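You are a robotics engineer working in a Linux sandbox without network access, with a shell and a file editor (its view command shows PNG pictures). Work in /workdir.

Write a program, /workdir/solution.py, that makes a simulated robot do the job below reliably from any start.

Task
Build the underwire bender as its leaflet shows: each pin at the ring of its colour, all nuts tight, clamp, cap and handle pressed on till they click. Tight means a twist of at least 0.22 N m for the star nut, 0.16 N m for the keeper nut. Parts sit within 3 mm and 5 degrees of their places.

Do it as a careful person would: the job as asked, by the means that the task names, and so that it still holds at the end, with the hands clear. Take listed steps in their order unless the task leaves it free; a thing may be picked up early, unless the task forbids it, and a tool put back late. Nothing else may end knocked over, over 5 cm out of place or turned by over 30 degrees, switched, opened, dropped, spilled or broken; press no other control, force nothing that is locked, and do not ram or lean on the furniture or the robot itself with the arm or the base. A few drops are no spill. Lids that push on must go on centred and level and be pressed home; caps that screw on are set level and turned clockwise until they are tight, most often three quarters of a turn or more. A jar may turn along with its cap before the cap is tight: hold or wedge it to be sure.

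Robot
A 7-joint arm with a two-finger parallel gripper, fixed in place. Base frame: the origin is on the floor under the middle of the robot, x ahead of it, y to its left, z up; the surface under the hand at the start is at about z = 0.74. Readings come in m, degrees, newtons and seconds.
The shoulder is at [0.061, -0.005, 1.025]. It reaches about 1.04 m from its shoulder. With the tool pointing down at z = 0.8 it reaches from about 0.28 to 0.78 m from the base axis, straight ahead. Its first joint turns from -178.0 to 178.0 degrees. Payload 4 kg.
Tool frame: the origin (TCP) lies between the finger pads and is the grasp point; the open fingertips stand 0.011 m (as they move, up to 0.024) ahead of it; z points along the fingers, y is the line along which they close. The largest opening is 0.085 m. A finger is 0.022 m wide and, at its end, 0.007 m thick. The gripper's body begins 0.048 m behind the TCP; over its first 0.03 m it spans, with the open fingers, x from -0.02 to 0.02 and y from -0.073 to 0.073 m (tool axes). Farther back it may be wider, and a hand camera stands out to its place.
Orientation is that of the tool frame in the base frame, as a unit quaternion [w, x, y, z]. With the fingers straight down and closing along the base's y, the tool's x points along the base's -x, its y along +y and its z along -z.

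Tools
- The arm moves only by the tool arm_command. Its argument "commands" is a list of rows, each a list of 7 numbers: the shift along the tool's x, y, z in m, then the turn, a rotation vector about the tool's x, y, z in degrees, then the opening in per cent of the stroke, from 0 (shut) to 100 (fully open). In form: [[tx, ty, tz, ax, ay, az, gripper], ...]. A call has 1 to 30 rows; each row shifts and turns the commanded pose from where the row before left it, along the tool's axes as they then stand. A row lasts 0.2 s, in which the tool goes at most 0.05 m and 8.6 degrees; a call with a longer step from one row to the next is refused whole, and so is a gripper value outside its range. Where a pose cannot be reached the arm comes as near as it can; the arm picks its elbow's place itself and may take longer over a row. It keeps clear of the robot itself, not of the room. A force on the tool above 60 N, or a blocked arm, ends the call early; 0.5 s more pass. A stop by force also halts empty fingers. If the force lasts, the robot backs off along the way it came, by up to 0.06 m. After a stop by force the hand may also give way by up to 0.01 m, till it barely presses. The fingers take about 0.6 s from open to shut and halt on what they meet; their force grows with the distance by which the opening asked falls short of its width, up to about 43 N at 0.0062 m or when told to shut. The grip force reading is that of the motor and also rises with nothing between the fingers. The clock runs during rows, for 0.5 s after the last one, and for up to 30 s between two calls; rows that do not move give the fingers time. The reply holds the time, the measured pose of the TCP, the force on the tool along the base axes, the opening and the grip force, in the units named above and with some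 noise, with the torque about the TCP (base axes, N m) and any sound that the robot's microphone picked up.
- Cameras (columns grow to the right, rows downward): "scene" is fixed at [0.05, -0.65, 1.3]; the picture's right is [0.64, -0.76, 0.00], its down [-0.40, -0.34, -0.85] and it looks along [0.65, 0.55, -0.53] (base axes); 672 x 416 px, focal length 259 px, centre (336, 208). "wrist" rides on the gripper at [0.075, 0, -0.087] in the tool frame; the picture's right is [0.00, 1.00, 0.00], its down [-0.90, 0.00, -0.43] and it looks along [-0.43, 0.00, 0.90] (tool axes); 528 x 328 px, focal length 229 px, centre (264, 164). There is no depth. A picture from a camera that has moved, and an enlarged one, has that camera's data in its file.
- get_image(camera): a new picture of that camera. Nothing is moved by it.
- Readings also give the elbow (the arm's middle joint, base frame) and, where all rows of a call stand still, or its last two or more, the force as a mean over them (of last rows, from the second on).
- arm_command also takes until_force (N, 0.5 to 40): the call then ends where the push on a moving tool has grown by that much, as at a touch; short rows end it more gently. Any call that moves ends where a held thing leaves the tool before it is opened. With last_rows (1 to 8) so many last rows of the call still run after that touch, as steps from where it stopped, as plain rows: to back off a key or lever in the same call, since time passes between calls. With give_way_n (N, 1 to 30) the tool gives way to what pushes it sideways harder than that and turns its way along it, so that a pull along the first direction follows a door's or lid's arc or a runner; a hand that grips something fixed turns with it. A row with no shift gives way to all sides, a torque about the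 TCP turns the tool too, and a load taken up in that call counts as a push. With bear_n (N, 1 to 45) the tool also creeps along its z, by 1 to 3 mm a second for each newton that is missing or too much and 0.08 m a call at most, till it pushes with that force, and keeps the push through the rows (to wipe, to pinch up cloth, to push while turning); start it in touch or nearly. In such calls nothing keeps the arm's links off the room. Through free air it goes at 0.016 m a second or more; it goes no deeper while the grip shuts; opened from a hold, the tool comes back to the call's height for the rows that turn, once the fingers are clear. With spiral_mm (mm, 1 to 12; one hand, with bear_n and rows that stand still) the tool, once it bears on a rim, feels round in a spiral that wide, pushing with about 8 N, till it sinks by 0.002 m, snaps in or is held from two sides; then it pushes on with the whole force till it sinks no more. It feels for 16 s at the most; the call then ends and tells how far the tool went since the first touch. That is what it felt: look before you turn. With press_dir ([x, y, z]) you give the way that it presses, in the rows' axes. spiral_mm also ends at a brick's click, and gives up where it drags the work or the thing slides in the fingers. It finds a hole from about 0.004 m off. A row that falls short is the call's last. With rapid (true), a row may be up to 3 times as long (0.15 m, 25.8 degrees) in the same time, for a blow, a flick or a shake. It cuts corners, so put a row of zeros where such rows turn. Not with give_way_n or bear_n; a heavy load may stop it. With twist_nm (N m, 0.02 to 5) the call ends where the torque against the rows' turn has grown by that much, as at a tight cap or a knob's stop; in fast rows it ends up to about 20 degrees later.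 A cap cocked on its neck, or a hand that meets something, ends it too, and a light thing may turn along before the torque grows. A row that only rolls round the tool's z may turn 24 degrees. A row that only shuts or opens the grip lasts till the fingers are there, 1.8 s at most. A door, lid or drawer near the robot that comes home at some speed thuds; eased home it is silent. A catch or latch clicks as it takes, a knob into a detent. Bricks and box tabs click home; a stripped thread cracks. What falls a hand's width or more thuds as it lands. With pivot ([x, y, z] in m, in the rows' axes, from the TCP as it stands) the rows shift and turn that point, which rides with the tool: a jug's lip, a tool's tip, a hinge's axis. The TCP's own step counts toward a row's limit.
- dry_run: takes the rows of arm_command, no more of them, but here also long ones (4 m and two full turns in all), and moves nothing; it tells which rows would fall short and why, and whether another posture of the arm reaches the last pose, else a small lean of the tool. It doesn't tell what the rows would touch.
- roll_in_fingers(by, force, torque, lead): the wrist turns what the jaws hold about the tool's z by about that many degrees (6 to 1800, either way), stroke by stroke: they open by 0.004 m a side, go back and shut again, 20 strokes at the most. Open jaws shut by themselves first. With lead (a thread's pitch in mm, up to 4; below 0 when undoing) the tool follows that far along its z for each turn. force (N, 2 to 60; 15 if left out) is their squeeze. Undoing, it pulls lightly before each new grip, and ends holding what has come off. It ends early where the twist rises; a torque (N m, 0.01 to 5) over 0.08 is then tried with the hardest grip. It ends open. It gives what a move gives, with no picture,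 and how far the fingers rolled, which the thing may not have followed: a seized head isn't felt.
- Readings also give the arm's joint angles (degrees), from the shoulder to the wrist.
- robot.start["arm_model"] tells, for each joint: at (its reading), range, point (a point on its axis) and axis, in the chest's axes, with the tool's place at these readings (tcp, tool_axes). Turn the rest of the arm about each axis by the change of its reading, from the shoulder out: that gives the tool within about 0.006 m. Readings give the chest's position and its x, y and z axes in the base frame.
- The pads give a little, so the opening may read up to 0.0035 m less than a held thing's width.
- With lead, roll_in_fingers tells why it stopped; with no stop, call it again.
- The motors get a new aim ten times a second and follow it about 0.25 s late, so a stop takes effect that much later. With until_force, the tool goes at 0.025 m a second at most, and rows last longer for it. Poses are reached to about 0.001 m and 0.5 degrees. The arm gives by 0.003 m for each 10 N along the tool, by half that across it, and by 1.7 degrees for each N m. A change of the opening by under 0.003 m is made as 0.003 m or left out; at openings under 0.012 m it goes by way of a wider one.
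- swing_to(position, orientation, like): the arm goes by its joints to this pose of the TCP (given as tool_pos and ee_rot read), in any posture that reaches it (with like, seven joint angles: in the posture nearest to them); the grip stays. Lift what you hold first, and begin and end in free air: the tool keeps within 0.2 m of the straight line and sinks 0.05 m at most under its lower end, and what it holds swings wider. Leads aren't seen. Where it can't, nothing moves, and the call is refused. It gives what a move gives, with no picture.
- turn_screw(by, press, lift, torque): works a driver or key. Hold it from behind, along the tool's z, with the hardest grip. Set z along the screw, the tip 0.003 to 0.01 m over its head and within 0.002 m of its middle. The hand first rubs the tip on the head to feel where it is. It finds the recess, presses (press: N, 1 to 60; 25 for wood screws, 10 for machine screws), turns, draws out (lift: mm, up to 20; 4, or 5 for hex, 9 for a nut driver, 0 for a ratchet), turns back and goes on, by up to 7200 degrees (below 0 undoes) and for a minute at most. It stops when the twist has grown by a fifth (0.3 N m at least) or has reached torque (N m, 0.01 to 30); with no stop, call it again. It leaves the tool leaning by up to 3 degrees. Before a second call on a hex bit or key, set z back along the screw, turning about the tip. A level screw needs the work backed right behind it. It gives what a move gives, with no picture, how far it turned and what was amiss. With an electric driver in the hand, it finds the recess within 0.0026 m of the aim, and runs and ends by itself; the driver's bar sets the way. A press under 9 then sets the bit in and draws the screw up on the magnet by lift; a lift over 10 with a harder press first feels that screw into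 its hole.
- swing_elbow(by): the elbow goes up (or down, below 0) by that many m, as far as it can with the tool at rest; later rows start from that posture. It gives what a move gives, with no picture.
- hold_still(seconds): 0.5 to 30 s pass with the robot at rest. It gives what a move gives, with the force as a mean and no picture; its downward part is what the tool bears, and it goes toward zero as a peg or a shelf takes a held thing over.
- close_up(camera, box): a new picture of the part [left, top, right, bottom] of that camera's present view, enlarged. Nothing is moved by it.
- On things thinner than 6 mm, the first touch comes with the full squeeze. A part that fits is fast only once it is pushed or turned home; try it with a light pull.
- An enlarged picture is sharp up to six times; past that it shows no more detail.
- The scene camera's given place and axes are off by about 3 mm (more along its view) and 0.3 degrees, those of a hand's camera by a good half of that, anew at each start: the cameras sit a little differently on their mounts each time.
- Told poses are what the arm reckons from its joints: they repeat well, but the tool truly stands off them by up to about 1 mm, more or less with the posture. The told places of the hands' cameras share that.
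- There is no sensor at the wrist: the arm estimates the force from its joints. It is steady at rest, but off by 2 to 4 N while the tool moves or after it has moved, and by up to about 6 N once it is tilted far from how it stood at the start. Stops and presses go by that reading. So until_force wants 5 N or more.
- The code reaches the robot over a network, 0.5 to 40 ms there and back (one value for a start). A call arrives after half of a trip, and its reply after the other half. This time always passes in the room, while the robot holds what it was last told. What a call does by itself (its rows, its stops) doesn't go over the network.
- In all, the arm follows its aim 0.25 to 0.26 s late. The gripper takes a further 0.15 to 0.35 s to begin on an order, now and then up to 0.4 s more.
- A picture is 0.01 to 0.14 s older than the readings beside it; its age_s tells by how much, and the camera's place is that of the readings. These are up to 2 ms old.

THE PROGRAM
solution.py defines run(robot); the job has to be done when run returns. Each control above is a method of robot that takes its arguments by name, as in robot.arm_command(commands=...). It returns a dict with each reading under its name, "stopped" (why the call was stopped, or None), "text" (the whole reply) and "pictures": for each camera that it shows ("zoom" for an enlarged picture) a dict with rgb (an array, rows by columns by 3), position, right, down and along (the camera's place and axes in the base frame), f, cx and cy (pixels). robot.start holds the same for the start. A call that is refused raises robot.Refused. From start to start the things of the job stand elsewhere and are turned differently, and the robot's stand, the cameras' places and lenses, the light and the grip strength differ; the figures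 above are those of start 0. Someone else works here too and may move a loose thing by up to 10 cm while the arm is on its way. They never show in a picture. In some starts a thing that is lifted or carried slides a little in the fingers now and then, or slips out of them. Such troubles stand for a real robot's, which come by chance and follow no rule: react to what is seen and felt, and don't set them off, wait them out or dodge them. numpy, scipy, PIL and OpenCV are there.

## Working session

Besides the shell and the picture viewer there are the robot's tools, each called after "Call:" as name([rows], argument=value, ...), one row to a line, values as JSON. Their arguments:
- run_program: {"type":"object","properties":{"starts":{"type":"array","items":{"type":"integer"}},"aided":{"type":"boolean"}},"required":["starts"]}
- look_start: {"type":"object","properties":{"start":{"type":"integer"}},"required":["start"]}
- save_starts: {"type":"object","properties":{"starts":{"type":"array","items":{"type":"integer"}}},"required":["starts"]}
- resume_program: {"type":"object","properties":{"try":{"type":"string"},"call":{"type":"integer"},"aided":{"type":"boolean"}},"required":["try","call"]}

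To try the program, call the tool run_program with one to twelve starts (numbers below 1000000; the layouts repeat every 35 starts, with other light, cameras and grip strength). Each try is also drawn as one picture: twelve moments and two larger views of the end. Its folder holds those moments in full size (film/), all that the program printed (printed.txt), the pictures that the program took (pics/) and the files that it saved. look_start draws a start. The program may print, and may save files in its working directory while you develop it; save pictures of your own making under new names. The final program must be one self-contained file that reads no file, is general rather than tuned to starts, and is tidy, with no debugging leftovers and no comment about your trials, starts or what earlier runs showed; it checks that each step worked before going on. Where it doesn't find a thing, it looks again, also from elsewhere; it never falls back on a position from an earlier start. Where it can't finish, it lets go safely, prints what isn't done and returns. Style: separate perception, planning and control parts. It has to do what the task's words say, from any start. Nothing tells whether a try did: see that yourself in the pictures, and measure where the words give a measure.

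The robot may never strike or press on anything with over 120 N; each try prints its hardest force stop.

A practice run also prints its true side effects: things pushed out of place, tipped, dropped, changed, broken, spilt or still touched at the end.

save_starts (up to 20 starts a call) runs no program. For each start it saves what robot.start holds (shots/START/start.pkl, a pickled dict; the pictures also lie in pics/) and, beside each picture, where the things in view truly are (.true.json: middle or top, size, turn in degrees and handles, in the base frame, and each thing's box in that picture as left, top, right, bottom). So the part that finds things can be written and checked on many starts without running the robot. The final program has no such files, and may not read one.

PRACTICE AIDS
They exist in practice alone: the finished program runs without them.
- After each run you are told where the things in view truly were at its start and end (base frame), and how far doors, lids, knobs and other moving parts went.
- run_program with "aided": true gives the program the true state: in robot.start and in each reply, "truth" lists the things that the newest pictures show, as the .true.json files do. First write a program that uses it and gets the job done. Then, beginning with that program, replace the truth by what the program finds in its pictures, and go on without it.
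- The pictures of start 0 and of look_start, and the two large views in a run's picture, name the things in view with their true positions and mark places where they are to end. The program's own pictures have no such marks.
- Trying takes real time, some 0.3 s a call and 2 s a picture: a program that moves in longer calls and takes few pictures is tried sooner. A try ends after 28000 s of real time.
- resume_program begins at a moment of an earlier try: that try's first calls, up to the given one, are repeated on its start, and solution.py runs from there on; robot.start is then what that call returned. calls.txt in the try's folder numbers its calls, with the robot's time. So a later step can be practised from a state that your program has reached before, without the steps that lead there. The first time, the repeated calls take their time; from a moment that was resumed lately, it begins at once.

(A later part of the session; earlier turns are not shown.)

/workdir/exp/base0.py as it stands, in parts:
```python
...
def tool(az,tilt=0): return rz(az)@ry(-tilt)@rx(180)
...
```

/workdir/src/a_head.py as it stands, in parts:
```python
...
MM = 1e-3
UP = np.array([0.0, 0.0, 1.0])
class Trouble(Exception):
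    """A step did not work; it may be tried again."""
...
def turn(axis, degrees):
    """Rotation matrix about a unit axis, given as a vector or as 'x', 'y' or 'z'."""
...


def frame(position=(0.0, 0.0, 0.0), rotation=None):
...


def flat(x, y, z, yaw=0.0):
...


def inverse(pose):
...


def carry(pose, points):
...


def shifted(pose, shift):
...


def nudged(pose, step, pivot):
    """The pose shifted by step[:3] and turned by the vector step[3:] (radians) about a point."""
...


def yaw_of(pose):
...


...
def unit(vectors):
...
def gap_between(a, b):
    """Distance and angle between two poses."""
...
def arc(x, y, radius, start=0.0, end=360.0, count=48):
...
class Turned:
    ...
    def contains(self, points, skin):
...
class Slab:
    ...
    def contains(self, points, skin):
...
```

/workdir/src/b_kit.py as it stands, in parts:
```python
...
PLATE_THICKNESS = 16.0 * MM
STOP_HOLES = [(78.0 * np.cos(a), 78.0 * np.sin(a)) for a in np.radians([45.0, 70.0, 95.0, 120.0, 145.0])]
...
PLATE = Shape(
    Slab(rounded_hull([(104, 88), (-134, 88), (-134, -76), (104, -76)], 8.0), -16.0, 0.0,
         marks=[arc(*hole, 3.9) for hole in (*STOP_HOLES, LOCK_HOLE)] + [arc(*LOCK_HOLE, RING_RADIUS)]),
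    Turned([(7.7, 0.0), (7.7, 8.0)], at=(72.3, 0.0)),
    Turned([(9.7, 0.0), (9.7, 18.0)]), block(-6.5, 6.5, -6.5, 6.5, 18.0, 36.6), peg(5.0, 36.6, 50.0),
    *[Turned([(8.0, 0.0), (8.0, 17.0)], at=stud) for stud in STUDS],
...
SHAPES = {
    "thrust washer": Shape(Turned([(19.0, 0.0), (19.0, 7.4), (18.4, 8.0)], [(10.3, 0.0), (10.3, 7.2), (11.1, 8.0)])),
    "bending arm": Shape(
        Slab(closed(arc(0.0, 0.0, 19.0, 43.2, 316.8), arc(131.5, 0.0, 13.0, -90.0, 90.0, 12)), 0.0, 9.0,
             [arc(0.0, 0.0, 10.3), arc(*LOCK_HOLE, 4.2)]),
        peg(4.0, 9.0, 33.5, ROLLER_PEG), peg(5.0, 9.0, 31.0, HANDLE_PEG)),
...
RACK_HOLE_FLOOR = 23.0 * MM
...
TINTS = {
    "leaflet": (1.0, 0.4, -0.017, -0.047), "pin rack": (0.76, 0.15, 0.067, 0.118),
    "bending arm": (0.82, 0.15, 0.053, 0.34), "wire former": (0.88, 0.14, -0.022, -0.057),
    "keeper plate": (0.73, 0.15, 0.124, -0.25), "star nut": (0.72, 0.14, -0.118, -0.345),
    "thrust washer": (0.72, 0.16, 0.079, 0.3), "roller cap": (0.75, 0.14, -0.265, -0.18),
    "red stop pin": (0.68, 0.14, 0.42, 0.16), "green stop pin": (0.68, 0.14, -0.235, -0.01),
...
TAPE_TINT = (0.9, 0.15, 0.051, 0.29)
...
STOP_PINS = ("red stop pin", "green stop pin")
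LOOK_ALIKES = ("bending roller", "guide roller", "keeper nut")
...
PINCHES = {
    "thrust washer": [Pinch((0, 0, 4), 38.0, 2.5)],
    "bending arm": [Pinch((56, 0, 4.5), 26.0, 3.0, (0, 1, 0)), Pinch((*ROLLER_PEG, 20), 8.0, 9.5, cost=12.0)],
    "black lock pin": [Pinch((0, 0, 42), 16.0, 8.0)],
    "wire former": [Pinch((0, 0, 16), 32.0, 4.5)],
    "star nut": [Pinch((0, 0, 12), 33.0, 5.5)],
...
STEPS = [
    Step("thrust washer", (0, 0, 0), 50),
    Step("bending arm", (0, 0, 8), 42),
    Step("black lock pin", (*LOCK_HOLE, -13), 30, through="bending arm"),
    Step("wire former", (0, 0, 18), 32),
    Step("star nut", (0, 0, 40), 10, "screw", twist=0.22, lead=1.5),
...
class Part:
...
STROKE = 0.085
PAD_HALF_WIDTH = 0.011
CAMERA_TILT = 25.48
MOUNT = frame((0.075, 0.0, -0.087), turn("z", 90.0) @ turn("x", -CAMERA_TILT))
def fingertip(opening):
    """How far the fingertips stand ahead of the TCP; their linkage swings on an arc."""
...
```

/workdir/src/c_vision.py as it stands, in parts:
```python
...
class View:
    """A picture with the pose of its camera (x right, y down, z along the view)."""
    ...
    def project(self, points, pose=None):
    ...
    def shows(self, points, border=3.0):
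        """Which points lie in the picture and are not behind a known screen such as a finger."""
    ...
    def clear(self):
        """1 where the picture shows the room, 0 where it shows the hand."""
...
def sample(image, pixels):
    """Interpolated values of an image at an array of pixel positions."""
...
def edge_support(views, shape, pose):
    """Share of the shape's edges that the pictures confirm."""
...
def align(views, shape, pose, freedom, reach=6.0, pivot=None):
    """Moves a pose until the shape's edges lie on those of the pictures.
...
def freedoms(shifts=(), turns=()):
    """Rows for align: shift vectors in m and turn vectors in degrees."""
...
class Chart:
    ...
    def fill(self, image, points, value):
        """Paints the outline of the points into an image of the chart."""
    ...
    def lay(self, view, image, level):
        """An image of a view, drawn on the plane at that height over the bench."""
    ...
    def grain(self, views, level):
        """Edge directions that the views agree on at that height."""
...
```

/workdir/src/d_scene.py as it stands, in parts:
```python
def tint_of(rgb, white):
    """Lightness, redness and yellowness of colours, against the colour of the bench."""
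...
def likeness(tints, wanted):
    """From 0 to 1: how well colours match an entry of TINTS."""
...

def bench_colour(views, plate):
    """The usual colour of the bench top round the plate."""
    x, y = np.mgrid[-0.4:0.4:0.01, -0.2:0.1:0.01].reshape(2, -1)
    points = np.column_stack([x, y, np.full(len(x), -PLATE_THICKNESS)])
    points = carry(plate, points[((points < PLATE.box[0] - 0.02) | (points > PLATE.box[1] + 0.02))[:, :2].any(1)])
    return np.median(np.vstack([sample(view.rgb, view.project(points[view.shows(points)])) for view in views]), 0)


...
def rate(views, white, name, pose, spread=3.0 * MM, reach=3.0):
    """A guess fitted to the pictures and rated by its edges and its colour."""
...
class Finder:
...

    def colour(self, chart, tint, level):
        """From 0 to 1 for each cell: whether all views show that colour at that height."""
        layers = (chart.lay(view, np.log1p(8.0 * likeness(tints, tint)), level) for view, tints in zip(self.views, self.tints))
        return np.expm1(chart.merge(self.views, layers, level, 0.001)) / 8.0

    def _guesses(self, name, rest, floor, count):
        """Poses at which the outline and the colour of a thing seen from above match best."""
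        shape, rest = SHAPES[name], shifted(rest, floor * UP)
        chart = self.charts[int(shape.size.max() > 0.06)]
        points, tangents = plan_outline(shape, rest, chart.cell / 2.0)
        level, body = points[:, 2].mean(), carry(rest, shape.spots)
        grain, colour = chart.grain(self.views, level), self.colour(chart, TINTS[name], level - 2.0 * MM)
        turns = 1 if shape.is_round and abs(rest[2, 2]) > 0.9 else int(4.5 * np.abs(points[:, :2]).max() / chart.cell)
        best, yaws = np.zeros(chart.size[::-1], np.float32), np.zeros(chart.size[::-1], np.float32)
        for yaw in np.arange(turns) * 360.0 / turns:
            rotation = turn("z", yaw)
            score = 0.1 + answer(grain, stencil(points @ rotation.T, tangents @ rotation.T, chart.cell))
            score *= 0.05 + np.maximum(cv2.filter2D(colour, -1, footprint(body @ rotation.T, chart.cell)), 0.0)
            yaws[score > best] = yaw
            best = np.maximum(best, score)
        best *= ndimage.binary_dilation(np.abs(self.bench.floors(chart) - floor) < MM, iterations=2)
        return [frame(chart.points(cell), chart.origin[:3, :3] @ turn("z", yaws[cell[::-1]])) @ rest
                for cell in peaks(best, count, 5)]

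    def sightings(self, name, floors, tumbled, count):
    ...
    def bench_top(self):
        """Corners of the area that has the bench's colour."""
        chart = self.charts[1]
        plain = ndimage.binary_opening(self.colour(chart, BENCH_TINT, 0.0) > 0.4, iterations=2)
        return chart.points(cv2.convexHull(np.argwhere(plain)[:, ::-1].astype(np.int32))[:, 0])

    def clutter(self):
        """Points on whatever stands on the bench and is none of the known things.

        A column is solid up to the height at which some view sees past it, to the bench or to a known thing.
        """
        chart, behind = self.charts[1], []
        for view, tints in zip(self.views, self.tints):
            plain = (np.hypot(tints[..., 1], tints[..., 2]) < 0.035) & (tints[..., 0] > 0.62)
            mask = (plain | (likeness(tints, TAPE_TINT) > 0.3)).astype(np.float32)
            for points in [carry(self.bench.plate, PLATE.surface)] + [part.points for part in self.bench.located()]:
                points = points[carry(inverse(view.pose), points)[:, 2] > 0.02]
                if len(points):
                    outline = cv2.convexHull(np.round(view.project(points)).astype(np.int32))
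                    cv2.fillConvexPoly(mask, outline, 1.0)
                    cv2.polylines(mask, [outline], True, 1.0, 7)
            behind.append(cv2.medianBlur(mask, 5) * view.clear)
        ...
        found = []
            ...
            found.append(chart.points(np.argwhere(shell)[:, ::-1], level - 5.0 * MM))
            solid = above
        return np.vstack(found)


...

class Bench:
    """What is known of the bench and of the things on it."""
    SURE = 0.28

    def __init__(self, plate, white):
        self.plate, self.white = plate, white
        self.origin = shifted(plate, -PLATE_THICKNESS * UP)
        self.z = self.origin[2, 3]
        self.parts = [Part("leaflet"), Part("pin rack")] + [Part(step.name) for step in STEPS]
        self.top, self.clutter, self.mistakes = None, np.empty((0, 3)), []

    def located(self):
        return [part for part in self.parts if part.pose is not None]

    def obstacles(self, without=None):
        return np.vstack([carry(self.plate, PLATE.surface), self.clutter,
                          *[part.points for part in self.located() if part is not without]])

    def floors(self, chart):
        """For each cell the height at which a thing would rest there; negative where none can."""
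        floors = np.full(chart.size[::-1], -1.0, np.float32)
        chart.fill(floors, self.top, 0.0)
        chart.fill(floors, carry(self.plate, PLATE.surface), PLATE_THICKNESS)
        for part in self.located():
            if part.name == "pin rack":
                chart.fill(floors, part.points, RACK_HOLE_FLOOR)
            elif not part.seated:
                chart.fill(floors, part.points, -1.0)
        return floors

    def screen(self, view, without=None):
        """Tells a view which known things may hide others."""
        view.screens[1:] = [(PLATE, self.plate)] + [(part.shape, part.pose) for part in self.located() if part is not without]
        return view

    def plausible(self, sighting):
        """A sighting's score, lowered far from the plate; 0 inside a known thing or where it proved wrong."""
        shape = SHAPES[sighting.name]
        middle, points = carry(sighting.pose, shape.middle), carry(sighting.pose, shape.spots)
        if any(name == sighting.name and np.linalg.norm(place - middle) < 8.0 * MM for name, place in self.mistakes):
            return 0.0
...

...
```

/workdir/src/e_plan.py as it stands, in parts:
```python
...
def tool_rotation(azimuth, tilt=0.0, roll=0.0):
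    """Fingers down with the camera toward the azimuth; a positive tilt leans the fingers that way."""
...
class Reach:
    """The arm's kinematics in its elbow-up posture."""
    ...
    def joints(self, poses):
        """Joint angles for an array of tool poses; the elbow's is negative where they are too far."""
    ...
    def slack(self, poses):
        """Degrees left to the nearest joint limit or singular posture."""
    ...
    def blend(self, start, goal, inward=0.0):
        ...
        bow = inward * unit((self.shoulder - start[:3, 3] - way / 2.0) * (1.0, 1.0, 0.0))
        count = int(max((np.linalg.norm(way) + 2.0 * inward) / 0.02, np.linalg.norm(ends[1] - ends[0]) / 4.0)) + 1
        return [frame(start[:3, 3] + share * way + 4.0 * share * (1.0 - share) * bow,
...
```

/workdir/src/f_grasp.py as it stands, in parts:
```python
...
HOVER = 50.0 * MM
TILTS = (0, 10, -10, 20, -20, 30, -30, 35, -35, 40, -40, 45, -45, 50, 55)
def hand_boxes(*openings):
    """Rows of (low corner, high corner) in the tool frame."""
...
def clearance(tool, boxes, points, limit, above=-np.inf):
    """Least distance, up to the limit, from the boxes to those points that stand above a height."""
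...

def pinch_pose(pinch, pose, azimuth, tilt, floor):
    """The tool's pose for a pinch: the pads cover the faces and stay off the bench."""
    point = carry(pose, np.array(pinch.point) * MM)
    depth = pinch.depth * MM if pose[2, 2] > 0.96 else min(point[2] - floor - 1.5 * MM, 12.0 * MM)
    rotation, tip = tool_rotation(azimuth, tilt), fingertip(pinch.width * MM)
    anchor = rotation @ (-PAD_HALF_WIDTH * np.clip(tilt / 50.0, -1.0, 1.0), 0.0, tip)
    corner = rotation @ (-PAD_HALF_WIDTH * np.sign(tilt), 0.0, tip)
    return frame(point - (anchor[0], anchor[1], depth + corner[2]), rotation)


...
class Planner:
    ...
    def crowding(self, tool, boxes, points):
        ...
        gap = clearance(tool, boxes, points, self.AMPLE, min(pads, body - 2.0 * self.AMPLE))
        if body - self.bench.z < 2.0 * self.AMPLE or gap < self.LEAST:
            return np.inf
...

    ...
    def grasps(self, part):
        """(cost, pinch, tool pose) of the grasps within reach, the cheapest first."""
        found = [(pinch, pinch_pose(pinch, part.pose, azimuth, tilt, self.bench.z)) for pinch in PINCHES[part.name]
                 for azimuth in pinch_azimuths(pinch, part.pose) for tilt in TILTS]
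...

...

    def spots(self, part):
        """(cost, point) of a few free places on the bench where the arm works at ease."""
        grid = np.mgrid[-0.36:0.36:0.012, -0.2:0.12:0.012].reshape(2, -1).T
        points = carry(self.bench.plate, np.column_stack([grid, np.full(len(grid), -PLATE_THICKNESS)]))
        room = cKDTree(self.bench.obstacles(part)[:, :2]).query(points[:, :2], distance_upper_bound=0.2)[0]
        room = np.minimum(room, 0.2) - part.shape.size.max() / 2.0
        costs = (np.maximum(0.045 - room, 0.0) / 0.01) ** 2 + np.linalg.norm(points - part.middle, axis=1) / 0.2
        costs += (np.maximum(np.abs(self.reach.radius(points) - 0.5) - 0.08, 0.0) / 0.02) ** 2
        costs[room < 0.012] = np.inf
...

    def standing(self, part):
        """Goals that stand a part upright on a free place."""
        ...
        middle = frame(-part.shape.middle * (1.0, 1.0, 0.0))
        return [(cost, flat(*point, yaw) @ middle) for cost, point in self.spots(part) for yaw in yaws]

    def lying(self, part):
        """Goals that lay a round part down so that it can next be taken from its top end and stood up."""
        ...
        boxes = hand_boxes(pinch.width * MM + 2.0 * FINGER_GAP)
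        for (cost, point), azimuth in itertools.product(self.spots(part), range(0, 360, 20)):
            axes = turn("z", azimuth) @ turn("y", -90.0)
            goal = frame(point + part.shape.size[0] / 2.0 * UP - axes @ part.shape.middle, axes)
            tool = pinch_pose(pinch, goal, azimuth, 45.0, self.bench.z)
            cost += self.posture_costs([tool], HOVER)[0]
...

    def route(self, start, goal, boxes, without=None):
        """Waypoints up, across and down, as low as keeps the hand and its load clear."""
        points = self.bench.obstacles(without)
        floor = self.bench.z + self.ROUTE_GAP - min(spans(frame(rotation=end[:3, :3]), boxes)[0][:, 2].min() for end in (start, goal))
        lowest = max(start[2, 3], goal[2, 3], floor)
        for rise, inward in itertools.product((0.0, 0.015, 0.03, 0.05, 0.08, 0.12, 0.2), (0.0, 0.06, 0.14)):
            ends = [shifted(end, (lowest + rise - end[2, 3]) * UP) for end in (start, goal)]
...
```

```bash
cd /workdir && python3 - <<'EOF'
def sub(path, old, new, count=1):
    s=open(path).read()
    assert old in s, (path, old)
    open(path,'w').write(s.replace(old,new,count))
p='src/d_scene.py'
s=open(p).read()
i=s.index('class Bench:')
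s=s[:i]+'''class Bench:
    """What is known of the bench and of the things on it."""
    SURE = 0.28

    def __init__(self, plate):
        self.plate = plate
        self.parts = [Part("leaflet"), Part("pin rack")] + [Part(step.name) for step in STEPS]
        self.white, self.top, self.rings = None, None, {}
        self.clutter, self.mistakes = np.empty((0, 3)), []

    @property
    def origin(self):
        return shifted(self.plate, -PLATE_THICKNESS * UP)

    @property
    def z(self):
        return self.origin[2, 3]

    def located(self):
        return [part for part in self.parts if part.pose is not None]

    def loose(self, name):
        return [part for part in self.parts if part.name == name and not part.seated]

    def seated(self, name):
        return next(part for part in self.parts if part.name == name and part.seated)

    def seat(self, step):
        """The pose in which a step's part belongs."""
        base = self.plate if step.carrier is None else self.seated(step.carrier).pose
        return base @ frame((np.array(step.seat) + (*self.rings.get(step.name, (0.0, 0.0)), 0.0)) * MM)

    def obstacles(self, without=None):
        return np.vstack([carry(self.plate, PLATE.surface), self.clutter,
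                          *[part.points for part in self.located() if part is not without]])

    def floors(self, chart):
        """For each cell the height at which a thing would rest there; negative where none can."""
        floors = np.full(chart.size[::-1], -1.0, np.float32)
        chart.fill(floors, self.top, 0.0)
        chart.fill(floors, carry(self.plate, PLATE.surface), PLATE_THICKNESS)
        for part in self.located():
            if part.name == "pin rack":
                chart.fill(floors, part.points, RACK_HOLE_FLOOR)
            elif not part.seated:
                chart.fill(floors, part.points, -1.0)
        return floors

    def screen(self, view, without=None):
        """Tells a view which known things may hide others."""
        view.screens[1:] = [(PLATE, self.plate)] + [(part.shape, part.pose) for part in self.located() if part is not without]
        return view

    def plausible(self, sighting):
        """A sighting's score, lowered far from the plate; 0 inside a known thing or where it proved wrong."""
        shape = SHAPES[sighting.name]
        middle, points = carry(sighting.pose, shape.middle), carry(sighting.pose, shape.spots)
        if any(name == sighting.name and np.linalg.norm(place - middle) < 8.0 * MM for name, place in self.mistakes):
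            return 0.0
        for other, pose in [(PLATE, self.plate)] + [(part.shape, part.pose) for part in self.located()]:
            inside = other.contains(carry(inverse(pose), points), MM).mean()
            if inside > 0.15 or np.linalg.norm(carry(pose, other.middle) - middle) < 10.0 * MM:
                return 0.0
        return sighting.score * np.interp(abs(carry(inverse(self.plate), middle)[0]), (0.42, 0.5), (1.0, 0.6))

    def find_missing(self, finder, tumbled):
        """Looks for all things whose place is unknown, the most striking ones first."""
        for names in [[name] for name in TINTS if name not in LOOK_ALIKES] + [LOOK_ALIKES]:
            missing = [part for part in self.parts if part.name in names and part.pose is None]
            for view in finder.views:
                self.screen(view)
            found = []
            for name in {part.name for part in missing}:
                floors = [RACK_HOLE_FLOOR] if name in STOP_PINS else [0.0]
                floors = {*floors, 0.0, PLATE_THICKNESS} if tumbled and name in PINCHES else floors
                count = 12 if name in LOOK_ALIKES + ("leaflet",) else 5
                found += finder.sightings(name, floors, tumbled and name in PINCHES, count)
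            while missing:
                found = [sighting for sighting in found if any(part.name == sighting.name for part in missing)]
                best = max(found, key=self.plausible, default=None)
                if best is None or self.plausible(best) < self.SURE:
                    break
                part = next(part for part in missing if part.name == best.name)
                part.pose = best.pose
                missing.remove(part)
                if len(self.clutter):
                    self.clutter = self.clutter[cKDTree(part.points[:, :2]).query(self.clutter[:, :2])[0] > 12.0 * MM]

    def recheck(self, views):
        """Forgets the place of each loose thing that the views should show there and don't."""
        for part in self.located():
            if part.seated or part.name == "leaflet":
                continue
            spots = carry(part.pose, part.shape.spots[:40])
            showing = [view for view in views if self.screen(view, part).shows(spots).mean() > 0.8
                       and unit(view.eye - part.middle)[2] > 0.75]
            if len(showing) > 1:
                seen = rate(showing, self.white, part.name, part.pose)
                part.pose = seen.pose if seen.score > self.SURE - 0.05 else None

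    def find_rings(self, views):
        """Notes at which of the plate's holes the ring of each stop pin's colour is painted."""
        redness = []
        for hole in STOP_HOLES:
            points = carry(self.plate, np.column_stack([arc(*hole, 7.5), np.zeros(49)]) * MM)
            colours = [sample(view.smooth, view.project(points[view.shows(points)])) for view in views]
            redness.append(np.median(tint_of(np.vstack(colours), self.white)[:, 1]))
        for name in STOP_PINS:
            match = np.array(redness) / TINTS[name][2]
            if match.max() < 0.4:
                raise Trouble(f"the ring for the {name} is not in sight")
            self.rings[name] = STOP_HOLES[match.argmax()]


def fit_hold(view, shape, hold):
    """A held part's pose in the tool frame, which may have slid along the pads, and how well the picture bears it out."""
    x, y, z = view.tool[:3, :3].T

    def fitted(guess, slide):
        pose = view.tool @ guess
        turns = [3.0 * y, 0.5 * x] + [2.0 * pose[:3, 2]] * (not shape.is_round)
        pose = align([view], shape, pose, freedoms([2.0 * MM * x, 0.7 * MM * y, slide * z], turns), 6.0)
        return inverse(view.tool) @ pose, edge_support([view], shape, pose)

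    steady, free = fitted(hold, 0.1 * MM), fitted(hold, 2.0 * MM)
    if steady[1] < 0.55:
        slides = itertools.product(np.arange(-6.0, 7.0, 3.0) * MM, np.arange(-3.0, 10.0, 3.0) * MM, np.radians([-10.0, 0.0, 10.0]))
        guesses = [nudged(hold, np.array([dx, 0.0, dz, 0.0, tilt, 0.0]), fingertip(view.opening) * UP) for dx, dz, tilt in slides]
        free = max([free] + [fitted(guess, 2.0 * MM) for guess in guesses], key=lambda fit: fit[1])
    slid = np.linalg.norm(carry(free[0], shape.middle) - carry(steady[0], shape.middle)) > 1.6 * MM
    return free if slid and free[1] > steady[1] + 0.03 else steady
'''
open(p,'w').write(s)
sub(p,'''    def colour(self, chart, tint, level):
        """From 0 to 1 for each cell: whether all views show that colour at that height."""
        layers = (chart.lay(view, np.log1p(8.0 * likeness(tints, tint)), level) for view, tints in zip(self.views, self.tints))
        return''','''    def colour(self, chart, test, level):
        """From 0 to 1 for each cell: whether all views pass a test of their tints at that height."""
        layers = (chart.lay(view, np.log1p(8.0 * test(tints)), level) for view, tints in zip(self.views, self.tints))
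        return''')
sub(p,'''        grain, colour = chart.grain(self.views, level), self.colour(chart, TINTS[name], level - 2.0 * MM)
''','''        grain = chart.grain(self.views, level)
        colour = self.colour(chart, lambda tints: likeness(tints, TINTS[name]), level - 2.0 * MM)
''')
sub(p,'''self.colour(chart, BENCH_TINT, 0.0) > 0.4''','''self.colour(chart, bare, 0.0) > 0.5''')
sub(p,'''            plain = (np.hypot(tints[..., 1], tints[..., 2]) < 0.035) & (tints[..., 0] > 0.62)
            mask = (plain | (likeness(tints, TAPE_TINT) > 0.3)).astype(np.float32)
''','''            mask = bare(tints)
''')
sub(p,'''def bench_colour(''','''def bare(tints):
    """1 for the colours of the bench top and of the tape on it, in light or shade."""
    plain = (np.hypot(tints[..., 1], tints[..., 2]) < 0.035) & (tints[..., 0] > 0.62)
    return (plain | (likeness(tints, TAPE_TINT) > 0.3)).astype(np.float32)


def bench_colour(''')
sub(p,'''            solid = above
        return np.vstack(found)''','''            solid = above
        tall = np.argwhere(solid)[:, ::-1]
        return np.vstack(found + [chart.points(tall, level) for level in np.arange(0.145, 0.25, 0.02)])''')

# ---------------- planner
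p='src/f_grasp.py'
sub(p,'''def pinch_pose(pinch, pose, azimuth, tilt, floor):
    """The tool's pose for a pinch: the pads cover the faces and stay off the bench."""
    point = carry(pose, np.array(pinch.point) * MM)
    depth = pinch.depth * MM if pose[2, 2] > 0.96 else min(point[2] - floor - 1.5 * MM, 12.0 * MM)
    rotation, tip = tool_rotation(azimuth, tilt), fingertip(pinch.width * MM)
    anchor = rotation @ (-PAD_HALF_WIDTH * np.clip(tilt / 50.0, -1.0, 1.0), 0.0, tip)
    corner = rotation @ (-PAD_HALF_WIDTH * np.sign(tilt), 0.0, tip)
    return frame(point - (anchor[0], anchor[1], depth + corner[2]), rotation)
''','''def pinch_pose(pinch, shape, pose, azimuth, tilt):
    """The tool's pose for a pinch: the pads cover the faces and stay off whatever the part rests on.

    On a lying part they also keep back from the end that they point to, so that it can be stood on that end.
    """
    point = carry(pose, np.array(pinch.point) * MM)
    rotation, tip = tool_rotation(azimuth, tilt), fingertip(pinch.width * MM)
    anchor = rotation @ (-PAD_HALF_WIDTH * np.clip(tilt / 50.0, -1.0, 1.0), 0.0, tip)
    lowest, foremost = (rotation @ (side * PAD_HALF_WIDTH * np.sign(tilt), 0.0, tip) for side in (-1.0, 1.0))
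    depth = pinch.depth * MM
    if pose[2, 2] < 0.96:
        depth = min(point[2] - carry(pose, shape.surface)[:, 2].min() - 1.5 * MM, 12.0 * MM)
    if abs(pose[2, 2]) < 0.7 and pinch.across is None and tilt:
        ahead = unit(rotation[:, 2] * (1.0, 1.0, 0.0))
        room = ((carry(pose, shape.surface) - point) @ ahead).max() - 1.5 * MM
        anchor = anchor + max((foremost - anchor) @ ahead - room, 0.0) * ahead
    return frame(point - (anchor[0], anchor[1], depth + lowest[2]), rotation)
''')
sub(p,'''        if body - self.bench.z < 2.0 * self.AMPLE or gap < self.LEAST:''','''        if pads < self.bench.z + 0.3 * MM or body < self.bench.z + 2.0 * self.AMPLE or gap < self.LEAST:''')
sub(p,'''pinch_pose(pinch, part.pose, azimuth, tilt, self.bench.z)) for pinch in PINCHES[part.name]''','''pinch_pose(pinch, part.shape, part.pose, azimuth, tilt)) for pinch in PINCHES[part.name]''')
sub(p,'''tool = pinch_pose(pinch, goal, azimuth, 45.0, self.bench.z)''','''tool = pinch_pose(pinch, part.shape, goal, azimuth, 45.0)''')
sub(p,'''    def spots(self, part):
        """(cost, point) of a few free places on the bench where the arm works at ease."""
        grid = np.mgrid[-0.36:0.36:0.012, -0.2:0.12:0.012].reshape(2, -1).T
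        points = carry(self.bench.plate, np.column_stack([grid, np.full(len(grid), -PLATE_THICKNESS)]))
        room = cKDTree(self.bench.obstacles(part)[:, :2]).query(points[:, :2], distance_upper_bound=0.2)[0]
        room = np.minimum(room, 0.2) - part.shape.size.max() / 2.0
        costs = (np.maximum(0.045 - room, 0.0) / 0.01) ** 2 + np.linalg.norm(points - part.middle, axis=1) / 0.2
''','''    def spots(self, part, near):
        """(cost, point) of a few free places on the bench where the arm works at ease."""
        grid = np.mgrid[-0.36:0.36:0.012, -0.24:0.12:0.012].reshape(2, -1).T
        points = carry(self.bench.origin, np.column_stack([grid, np.zeros(len(grid))]))
        edge = self.bench.top[:, :2].astype(np.float32)
        inside = [cv2.pointPolygonTest(edge, (float(x), float(y)), True) for x, y, _ in points]
        room = cKDTree(self.bench.obstacles(part)[:, :2]).query(points[:, :2], distance_upper_bound=0.2)[0]
        room = np.minimum(np.minimum(room, inside), 0.2) - part.shape.size.max() / 2.0
        costs = (np.maximum(0.045 - room, 0.0) / 0.01) ** 2 + np.linalg.norm(points - near, axis=1) / 0.2
''')
sub(p,'''    def standing(self, part):''','''    def standing(self, part, near):''')
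sub(p,'''for cost, point in self.spots(part) for yaw''','''for cost, point in self.spots(part, near) for yaw''')
sub(p,'''    def lying(self, part):''','''    def lying(self, part, near):''')
sub(p,'''itertools.product(self.spots(part), range''','''itertools.product(self.spots(part, near), range''')
sub(p,'''    def route(self, start, goal, boxes, without=None):
        """Waypoints up, across and down, as low as keeps the hand and its load clear."""
        points = self.bench.obstacles(without)
''','''    def staging(self, part):
        """A move that leaves a part easier to take: upright in the open, or else lying ready to be stood up."""
        move = self.move(part, self.standing(part, part.middle), HOVER, max(TILTS))
        if move is None and part.is_round:
            move = self.move(part, self.lying(part, part.middle), HOVER, max(TILTS))
        return move

    def viewpoint(self, spot, height):
        """A tool pose from which the camera looks at a spot on the bench from about that height, or None."""
        tools, costs = [], []
        for slant, swerve, drop in itertools.product(range(-35, 45, 5), range(-60, 61, 30), (0.0, 0.04)):
            rotation = tool_rotation(yaw_of(self.bench.plate) + 90.0 + swerve, CAMERA_TILT + slant)
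            along = rotation @ MOUNT[:3, 2]
            tools.append(frame(spot + along * (height - drop) / along[2] - rotation @ MOUNT[:3, 3], rotation))
            costs.append((slant / 15.0) ** 2 + (swerve / 30.0) ** 2 + drop / 0.04)
        costs = np.where(self.reach.slack(tools) > 8.0, costs, np.inf)
        boxes, points = hand_boxes(STROKE), self.bench.obstacles()
        return next((tools[index] for index in np.argsort(costs) if costs[index] < np.inf
                     and clearance(tools[index], boxes, points, 0.025) >= 0.025), None)

    def route(self, start, goal, boxes):
        """Waypoints up, across and down, as low as keeps the hand and its load clear."""
        points = self.bench.obstacles()
''')
sub(p,'''(0.0, 0.06, 0.14)):''','''(0.0, 0.06, -0.06, 0.14)):''')
sub('src/e_plan.py','''(np.linalg.norm(way) + 2.0 * inward)''','''(np.linalg.norm(way) + 2.0 * abs(inward))''')
EOF
cat > src/g_control.py <<'EOF'


# ======================================================================== control

class Arm:
    """The robot's controls, in terms of tool poses in the base frame."""
    ROW_SHIFT, ROW_TURN, ROWS = 0.045, 8.2, 30

    def __init__(self, robot):
        self.robot, self.reach = robot, Reach(robot.start)
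        self.mount, self.opening, self.clicks = MOUNT, STROKE, 0
        self._read(robot.start)
        self.aim = self.pose
        picture = robot.start["pictures"]["wrist"]
        self.focal, self.frame_size = picture["f"], np.array(picture["rgb"].shape[1::-1], float)

    def _read(self, reply):
        w, x, y, z = reply["ee_rot"]
        self.pose = frame(reply["tool_pos"], Rotation.from_quat([x, y, z, w]).as_matrix())
        self.width, self.force = reply["grip_width"], np.array(reply["force"])
        self.joints, self.stopped = reply["joint angles"], reply["stopped"]
        self.clicks += any(word in str(reply.get("heard")) for word in ("snap", "click"))

    def call(self, control, **arguments):
        try:
            reply = getattr(self.robot, control)(**arguments)
        except self.robot.Refused as refusal:
            raise Trouble(f"{control} was refused: {refusal}") from refusal
        if "tool_pos" in reply:
            self._read(reply)
        return reply

    def _row(self, shift=(0.0, 0.0, 0.0), rotation=(0.0, 0.0, 0.0)):
        return [float(value) for value in (*shift, *rotation, 100.0 * self.opening / STROKE)]

    def _rows(self, waypoints):
        """Rows through the waypoints, with the pose that each leads to; short hops are joined."""
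        rows, at = [], self.aim
        for index, goal in enumerate(waypoints):
            if len(waypoints) > index + 1 and self._on_the_way(at, goal, waypoints[index + 1]):
                continue
            distance, angle = gap_between(at, goal)
            count = max(int(np.ceil(max(distance / self.ROW_SHIFT, angle / self.ROW_TURN))), 1)
            shift = (goal[:3, 3] - at[:3, 3]) / count
            rotation = Rotation.from_matrix(at[:3, :3].T @ goal[:3, :3]).as_rotvec() / count
            for _ in range(count):
                row = self._row(at[:3, :3].T @ shift, np.degrees(rotation))
                at = frame(at[:3, 3] + shift, at[:3, :3] @ cv2.Rodrigues(rotation)[0])
                rows.append((row, at))
        return rows

    def _on_the_way(self, at, via, goal):
        distance, angle = gap_between(at, goal)
        detour = gap_between(at, via)[0] + gap_between(via, goal)[0] - distance
        return distance < self.ROW_SHIFT and angle < self.ROW_TURN and detour < 0.1 * MM

    def _off_aim(self, distance, angle):
        return np.any(np.greater(gap_between(self.aim, self.pose), (distance, angle)))

    def follow(self, waypoints, rest=0, **options):
        """Moves through the waypoints and rests for so many rows; tells whether it came to the end of them."""
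        rows = self._rows(waypoints)
        rows += [(self._row(), rows[-1][1])] * rest
        for first in range(0, len(rows), self.ROWS):
            batch = rows[first:first + self.ROWS]
            reply = self.call("arm_command", commands=[row for row, _ in batch], **options)
            self.aim = batch[-1][1]
            if not self.stopped and any(key.startswith("out of reach") for key in reply) and self._off_aim(3.0 * MM, 2.0):
                self.stopped = "out of reach"
            if self.stopped:
                self.aim = self.pose
                return False
        return True

    def glide(self, waypoints, rest=3):
        """A move through free air, after which the reckoned aim is trimmed to the readings."""
        arrived = self.follow(waypoints, rest) and not self._off_aim(8.0 * MM, 5.0)
        if not arrived or (rest and self._off_aim(1.2 * MM, 0.8)):
            self.aim = self.pose
        if not arrived:
            raise Trouble(f"a free move fell short: {self.stopped}")

    def rise(self, height):
        self.glide([shifted(self.aim, height * UP)], rest=0)

    def trim(self, goal):
        """Takes out the small level offset that a move leaves."""
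        for _ in range(3):
            offset = (goal[:3, 3] - self.pose[:3, 3]) * (1.0, 1.0, 0.0)
            if np.linalg.norm(offset) < 0.35 * MM:
                return
            self.glide([shifted(self.aim, offset)], rest=2)

    def feel_down(self, z, force):
        """Goes straight down to a height or till it touches; gives how far above that height it ends."""
        self.follow([shifted(self.aim, (z - self.pose[2, 3]) * UP)], until_force=force)
        return self.pose[2, 3] - z

    def spiral(self, width):
        """Feels round for a hole, bearing straight down."""
        down = [float(value) for value in -self.pose[2, :3]]
        self.call("arm_command", commands=[self._row()] * 5, bear_n=10.0, spiral_mm=width / MM, press_dir=down)
        self.aim = self.pose

    def push_till_click(self, most):
        """Bears down harder and harder, up to that force, and eases off; tells whether something clicked."""
        before, idle = self.clicks, self.force[2]
        for _ in range(20):
            went = self.follow([shifted(self.aim, -2.2 * MM * UP)], rest=2)
            if not went or self.clicks > before or self.force[2] - min(idle, 3.0) > most:
                break
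        self.follow([shifted(self.aim, (self.pose[2, 3] + 2.0 * MM - self.aim[2, 3]) * UP)], rest=1)
        return self.clicks > before

    def roll(self, degrees, lead, torque):
        """Turns a nut stroke by stroke and ends open; gives the turn made and whether the torque was reached."""
        reply = self.call("roll_in_fingers", by=degrees, lead=lead, torque=torque)
        self.aim, self.opening = self.pose, self.width
        return reply["fingers rolled"], "torque" in str(self.stopped)

    def grip(self, opening):
        self.opening = float(np.clip(opening, 0.0, STROKE))
        self.call("arm_command", commands=[self._row()])

    def unwind(self):
        """Turns the last joint back to the middle of its range."""
        self.glide([self.aim @ flat(0.0, 0.0, 0.0, share * self.joints[6]) for share in (0.25, 0.5, 0.75, 1.0)], rest=0)

    def mind_elbow(self):
        """Brings the elbow back up, as the planner takes it to be."""
        if abs(self.joints[2]) > 20.0:
            self.call("swing_elbow", by=0.3)

    @property
    def contorted(self):
        return abs(self.joints[2]) > 60.0 or self.joints[1] < 0.0 or abs(self.joints[6]) > 168.0

    def stand_by(self, bearing, floor):
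        """Goes up and takes an easy posture, looking down from high over the bench."""
        place = self.reach.shoulder + turn("z", bearing) @ (0.42, 0.0, 0.0)
        pose = frame((*place[:2], floor + 0.36), tool_rotation(bearing, CAMERA_TILT))
        self.follow([shifted(self.aim, max(pose[2, 3] - self.aim[2, 3], 0.0) * UP)])
        x, y, z, w = Rotation.from_matrix(pose[:3, :3]).as_quat().tolist()
        self.call("swing_to", position=pose[:3, 3].tolist(), orientation=[w, x, y, z],
                  like=self.reach.joints([pose])[0].tolist())
        self.aim = self.pose

    def look(self, point=None, span=None):
        """A wrist picture; with a point and a span (m), enlarged to show that much around it."""
        zoom, size = 1.0, self.frame_size
        if span is not None:
            local = carry(inverse(self.pose @ self.mount), point)
            zoom = float(np.clip(size[1] * local[2] / (self.focal * span), 1.0, 6.0))
        if zoom > 1.1:
            half = size / zoom / 2.0
            middle = np.clip(size / 2.0 + self.focal * local[:2] / local[2], half, size - half)
            picture = self.call("close_up", camera="wrist", box=[*(middle - half).tolist(), *(middle + half).tolist()])
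            return View(picture["pictures"]["zoom"], self.pose, self.mount, self.width)
        return View(self.call("get_image", camera="wrist")["pictures"]["wrist"], self.pose, self.mount, self.width)
EOF
grep -n "until_force\|spiral\|swing_elbow" runs/017_start0/calls.txt | head -3; sed -n 1,6p runs/017_start0/calls.txt | cut -c1-200
```

```text
1 8.1 s swing_to
2 10.2 s arm_command
3 12.4 s arm_command
4 12.4 s close_up
5 14.2 s arm_command
6 16.1 s arm_command
```

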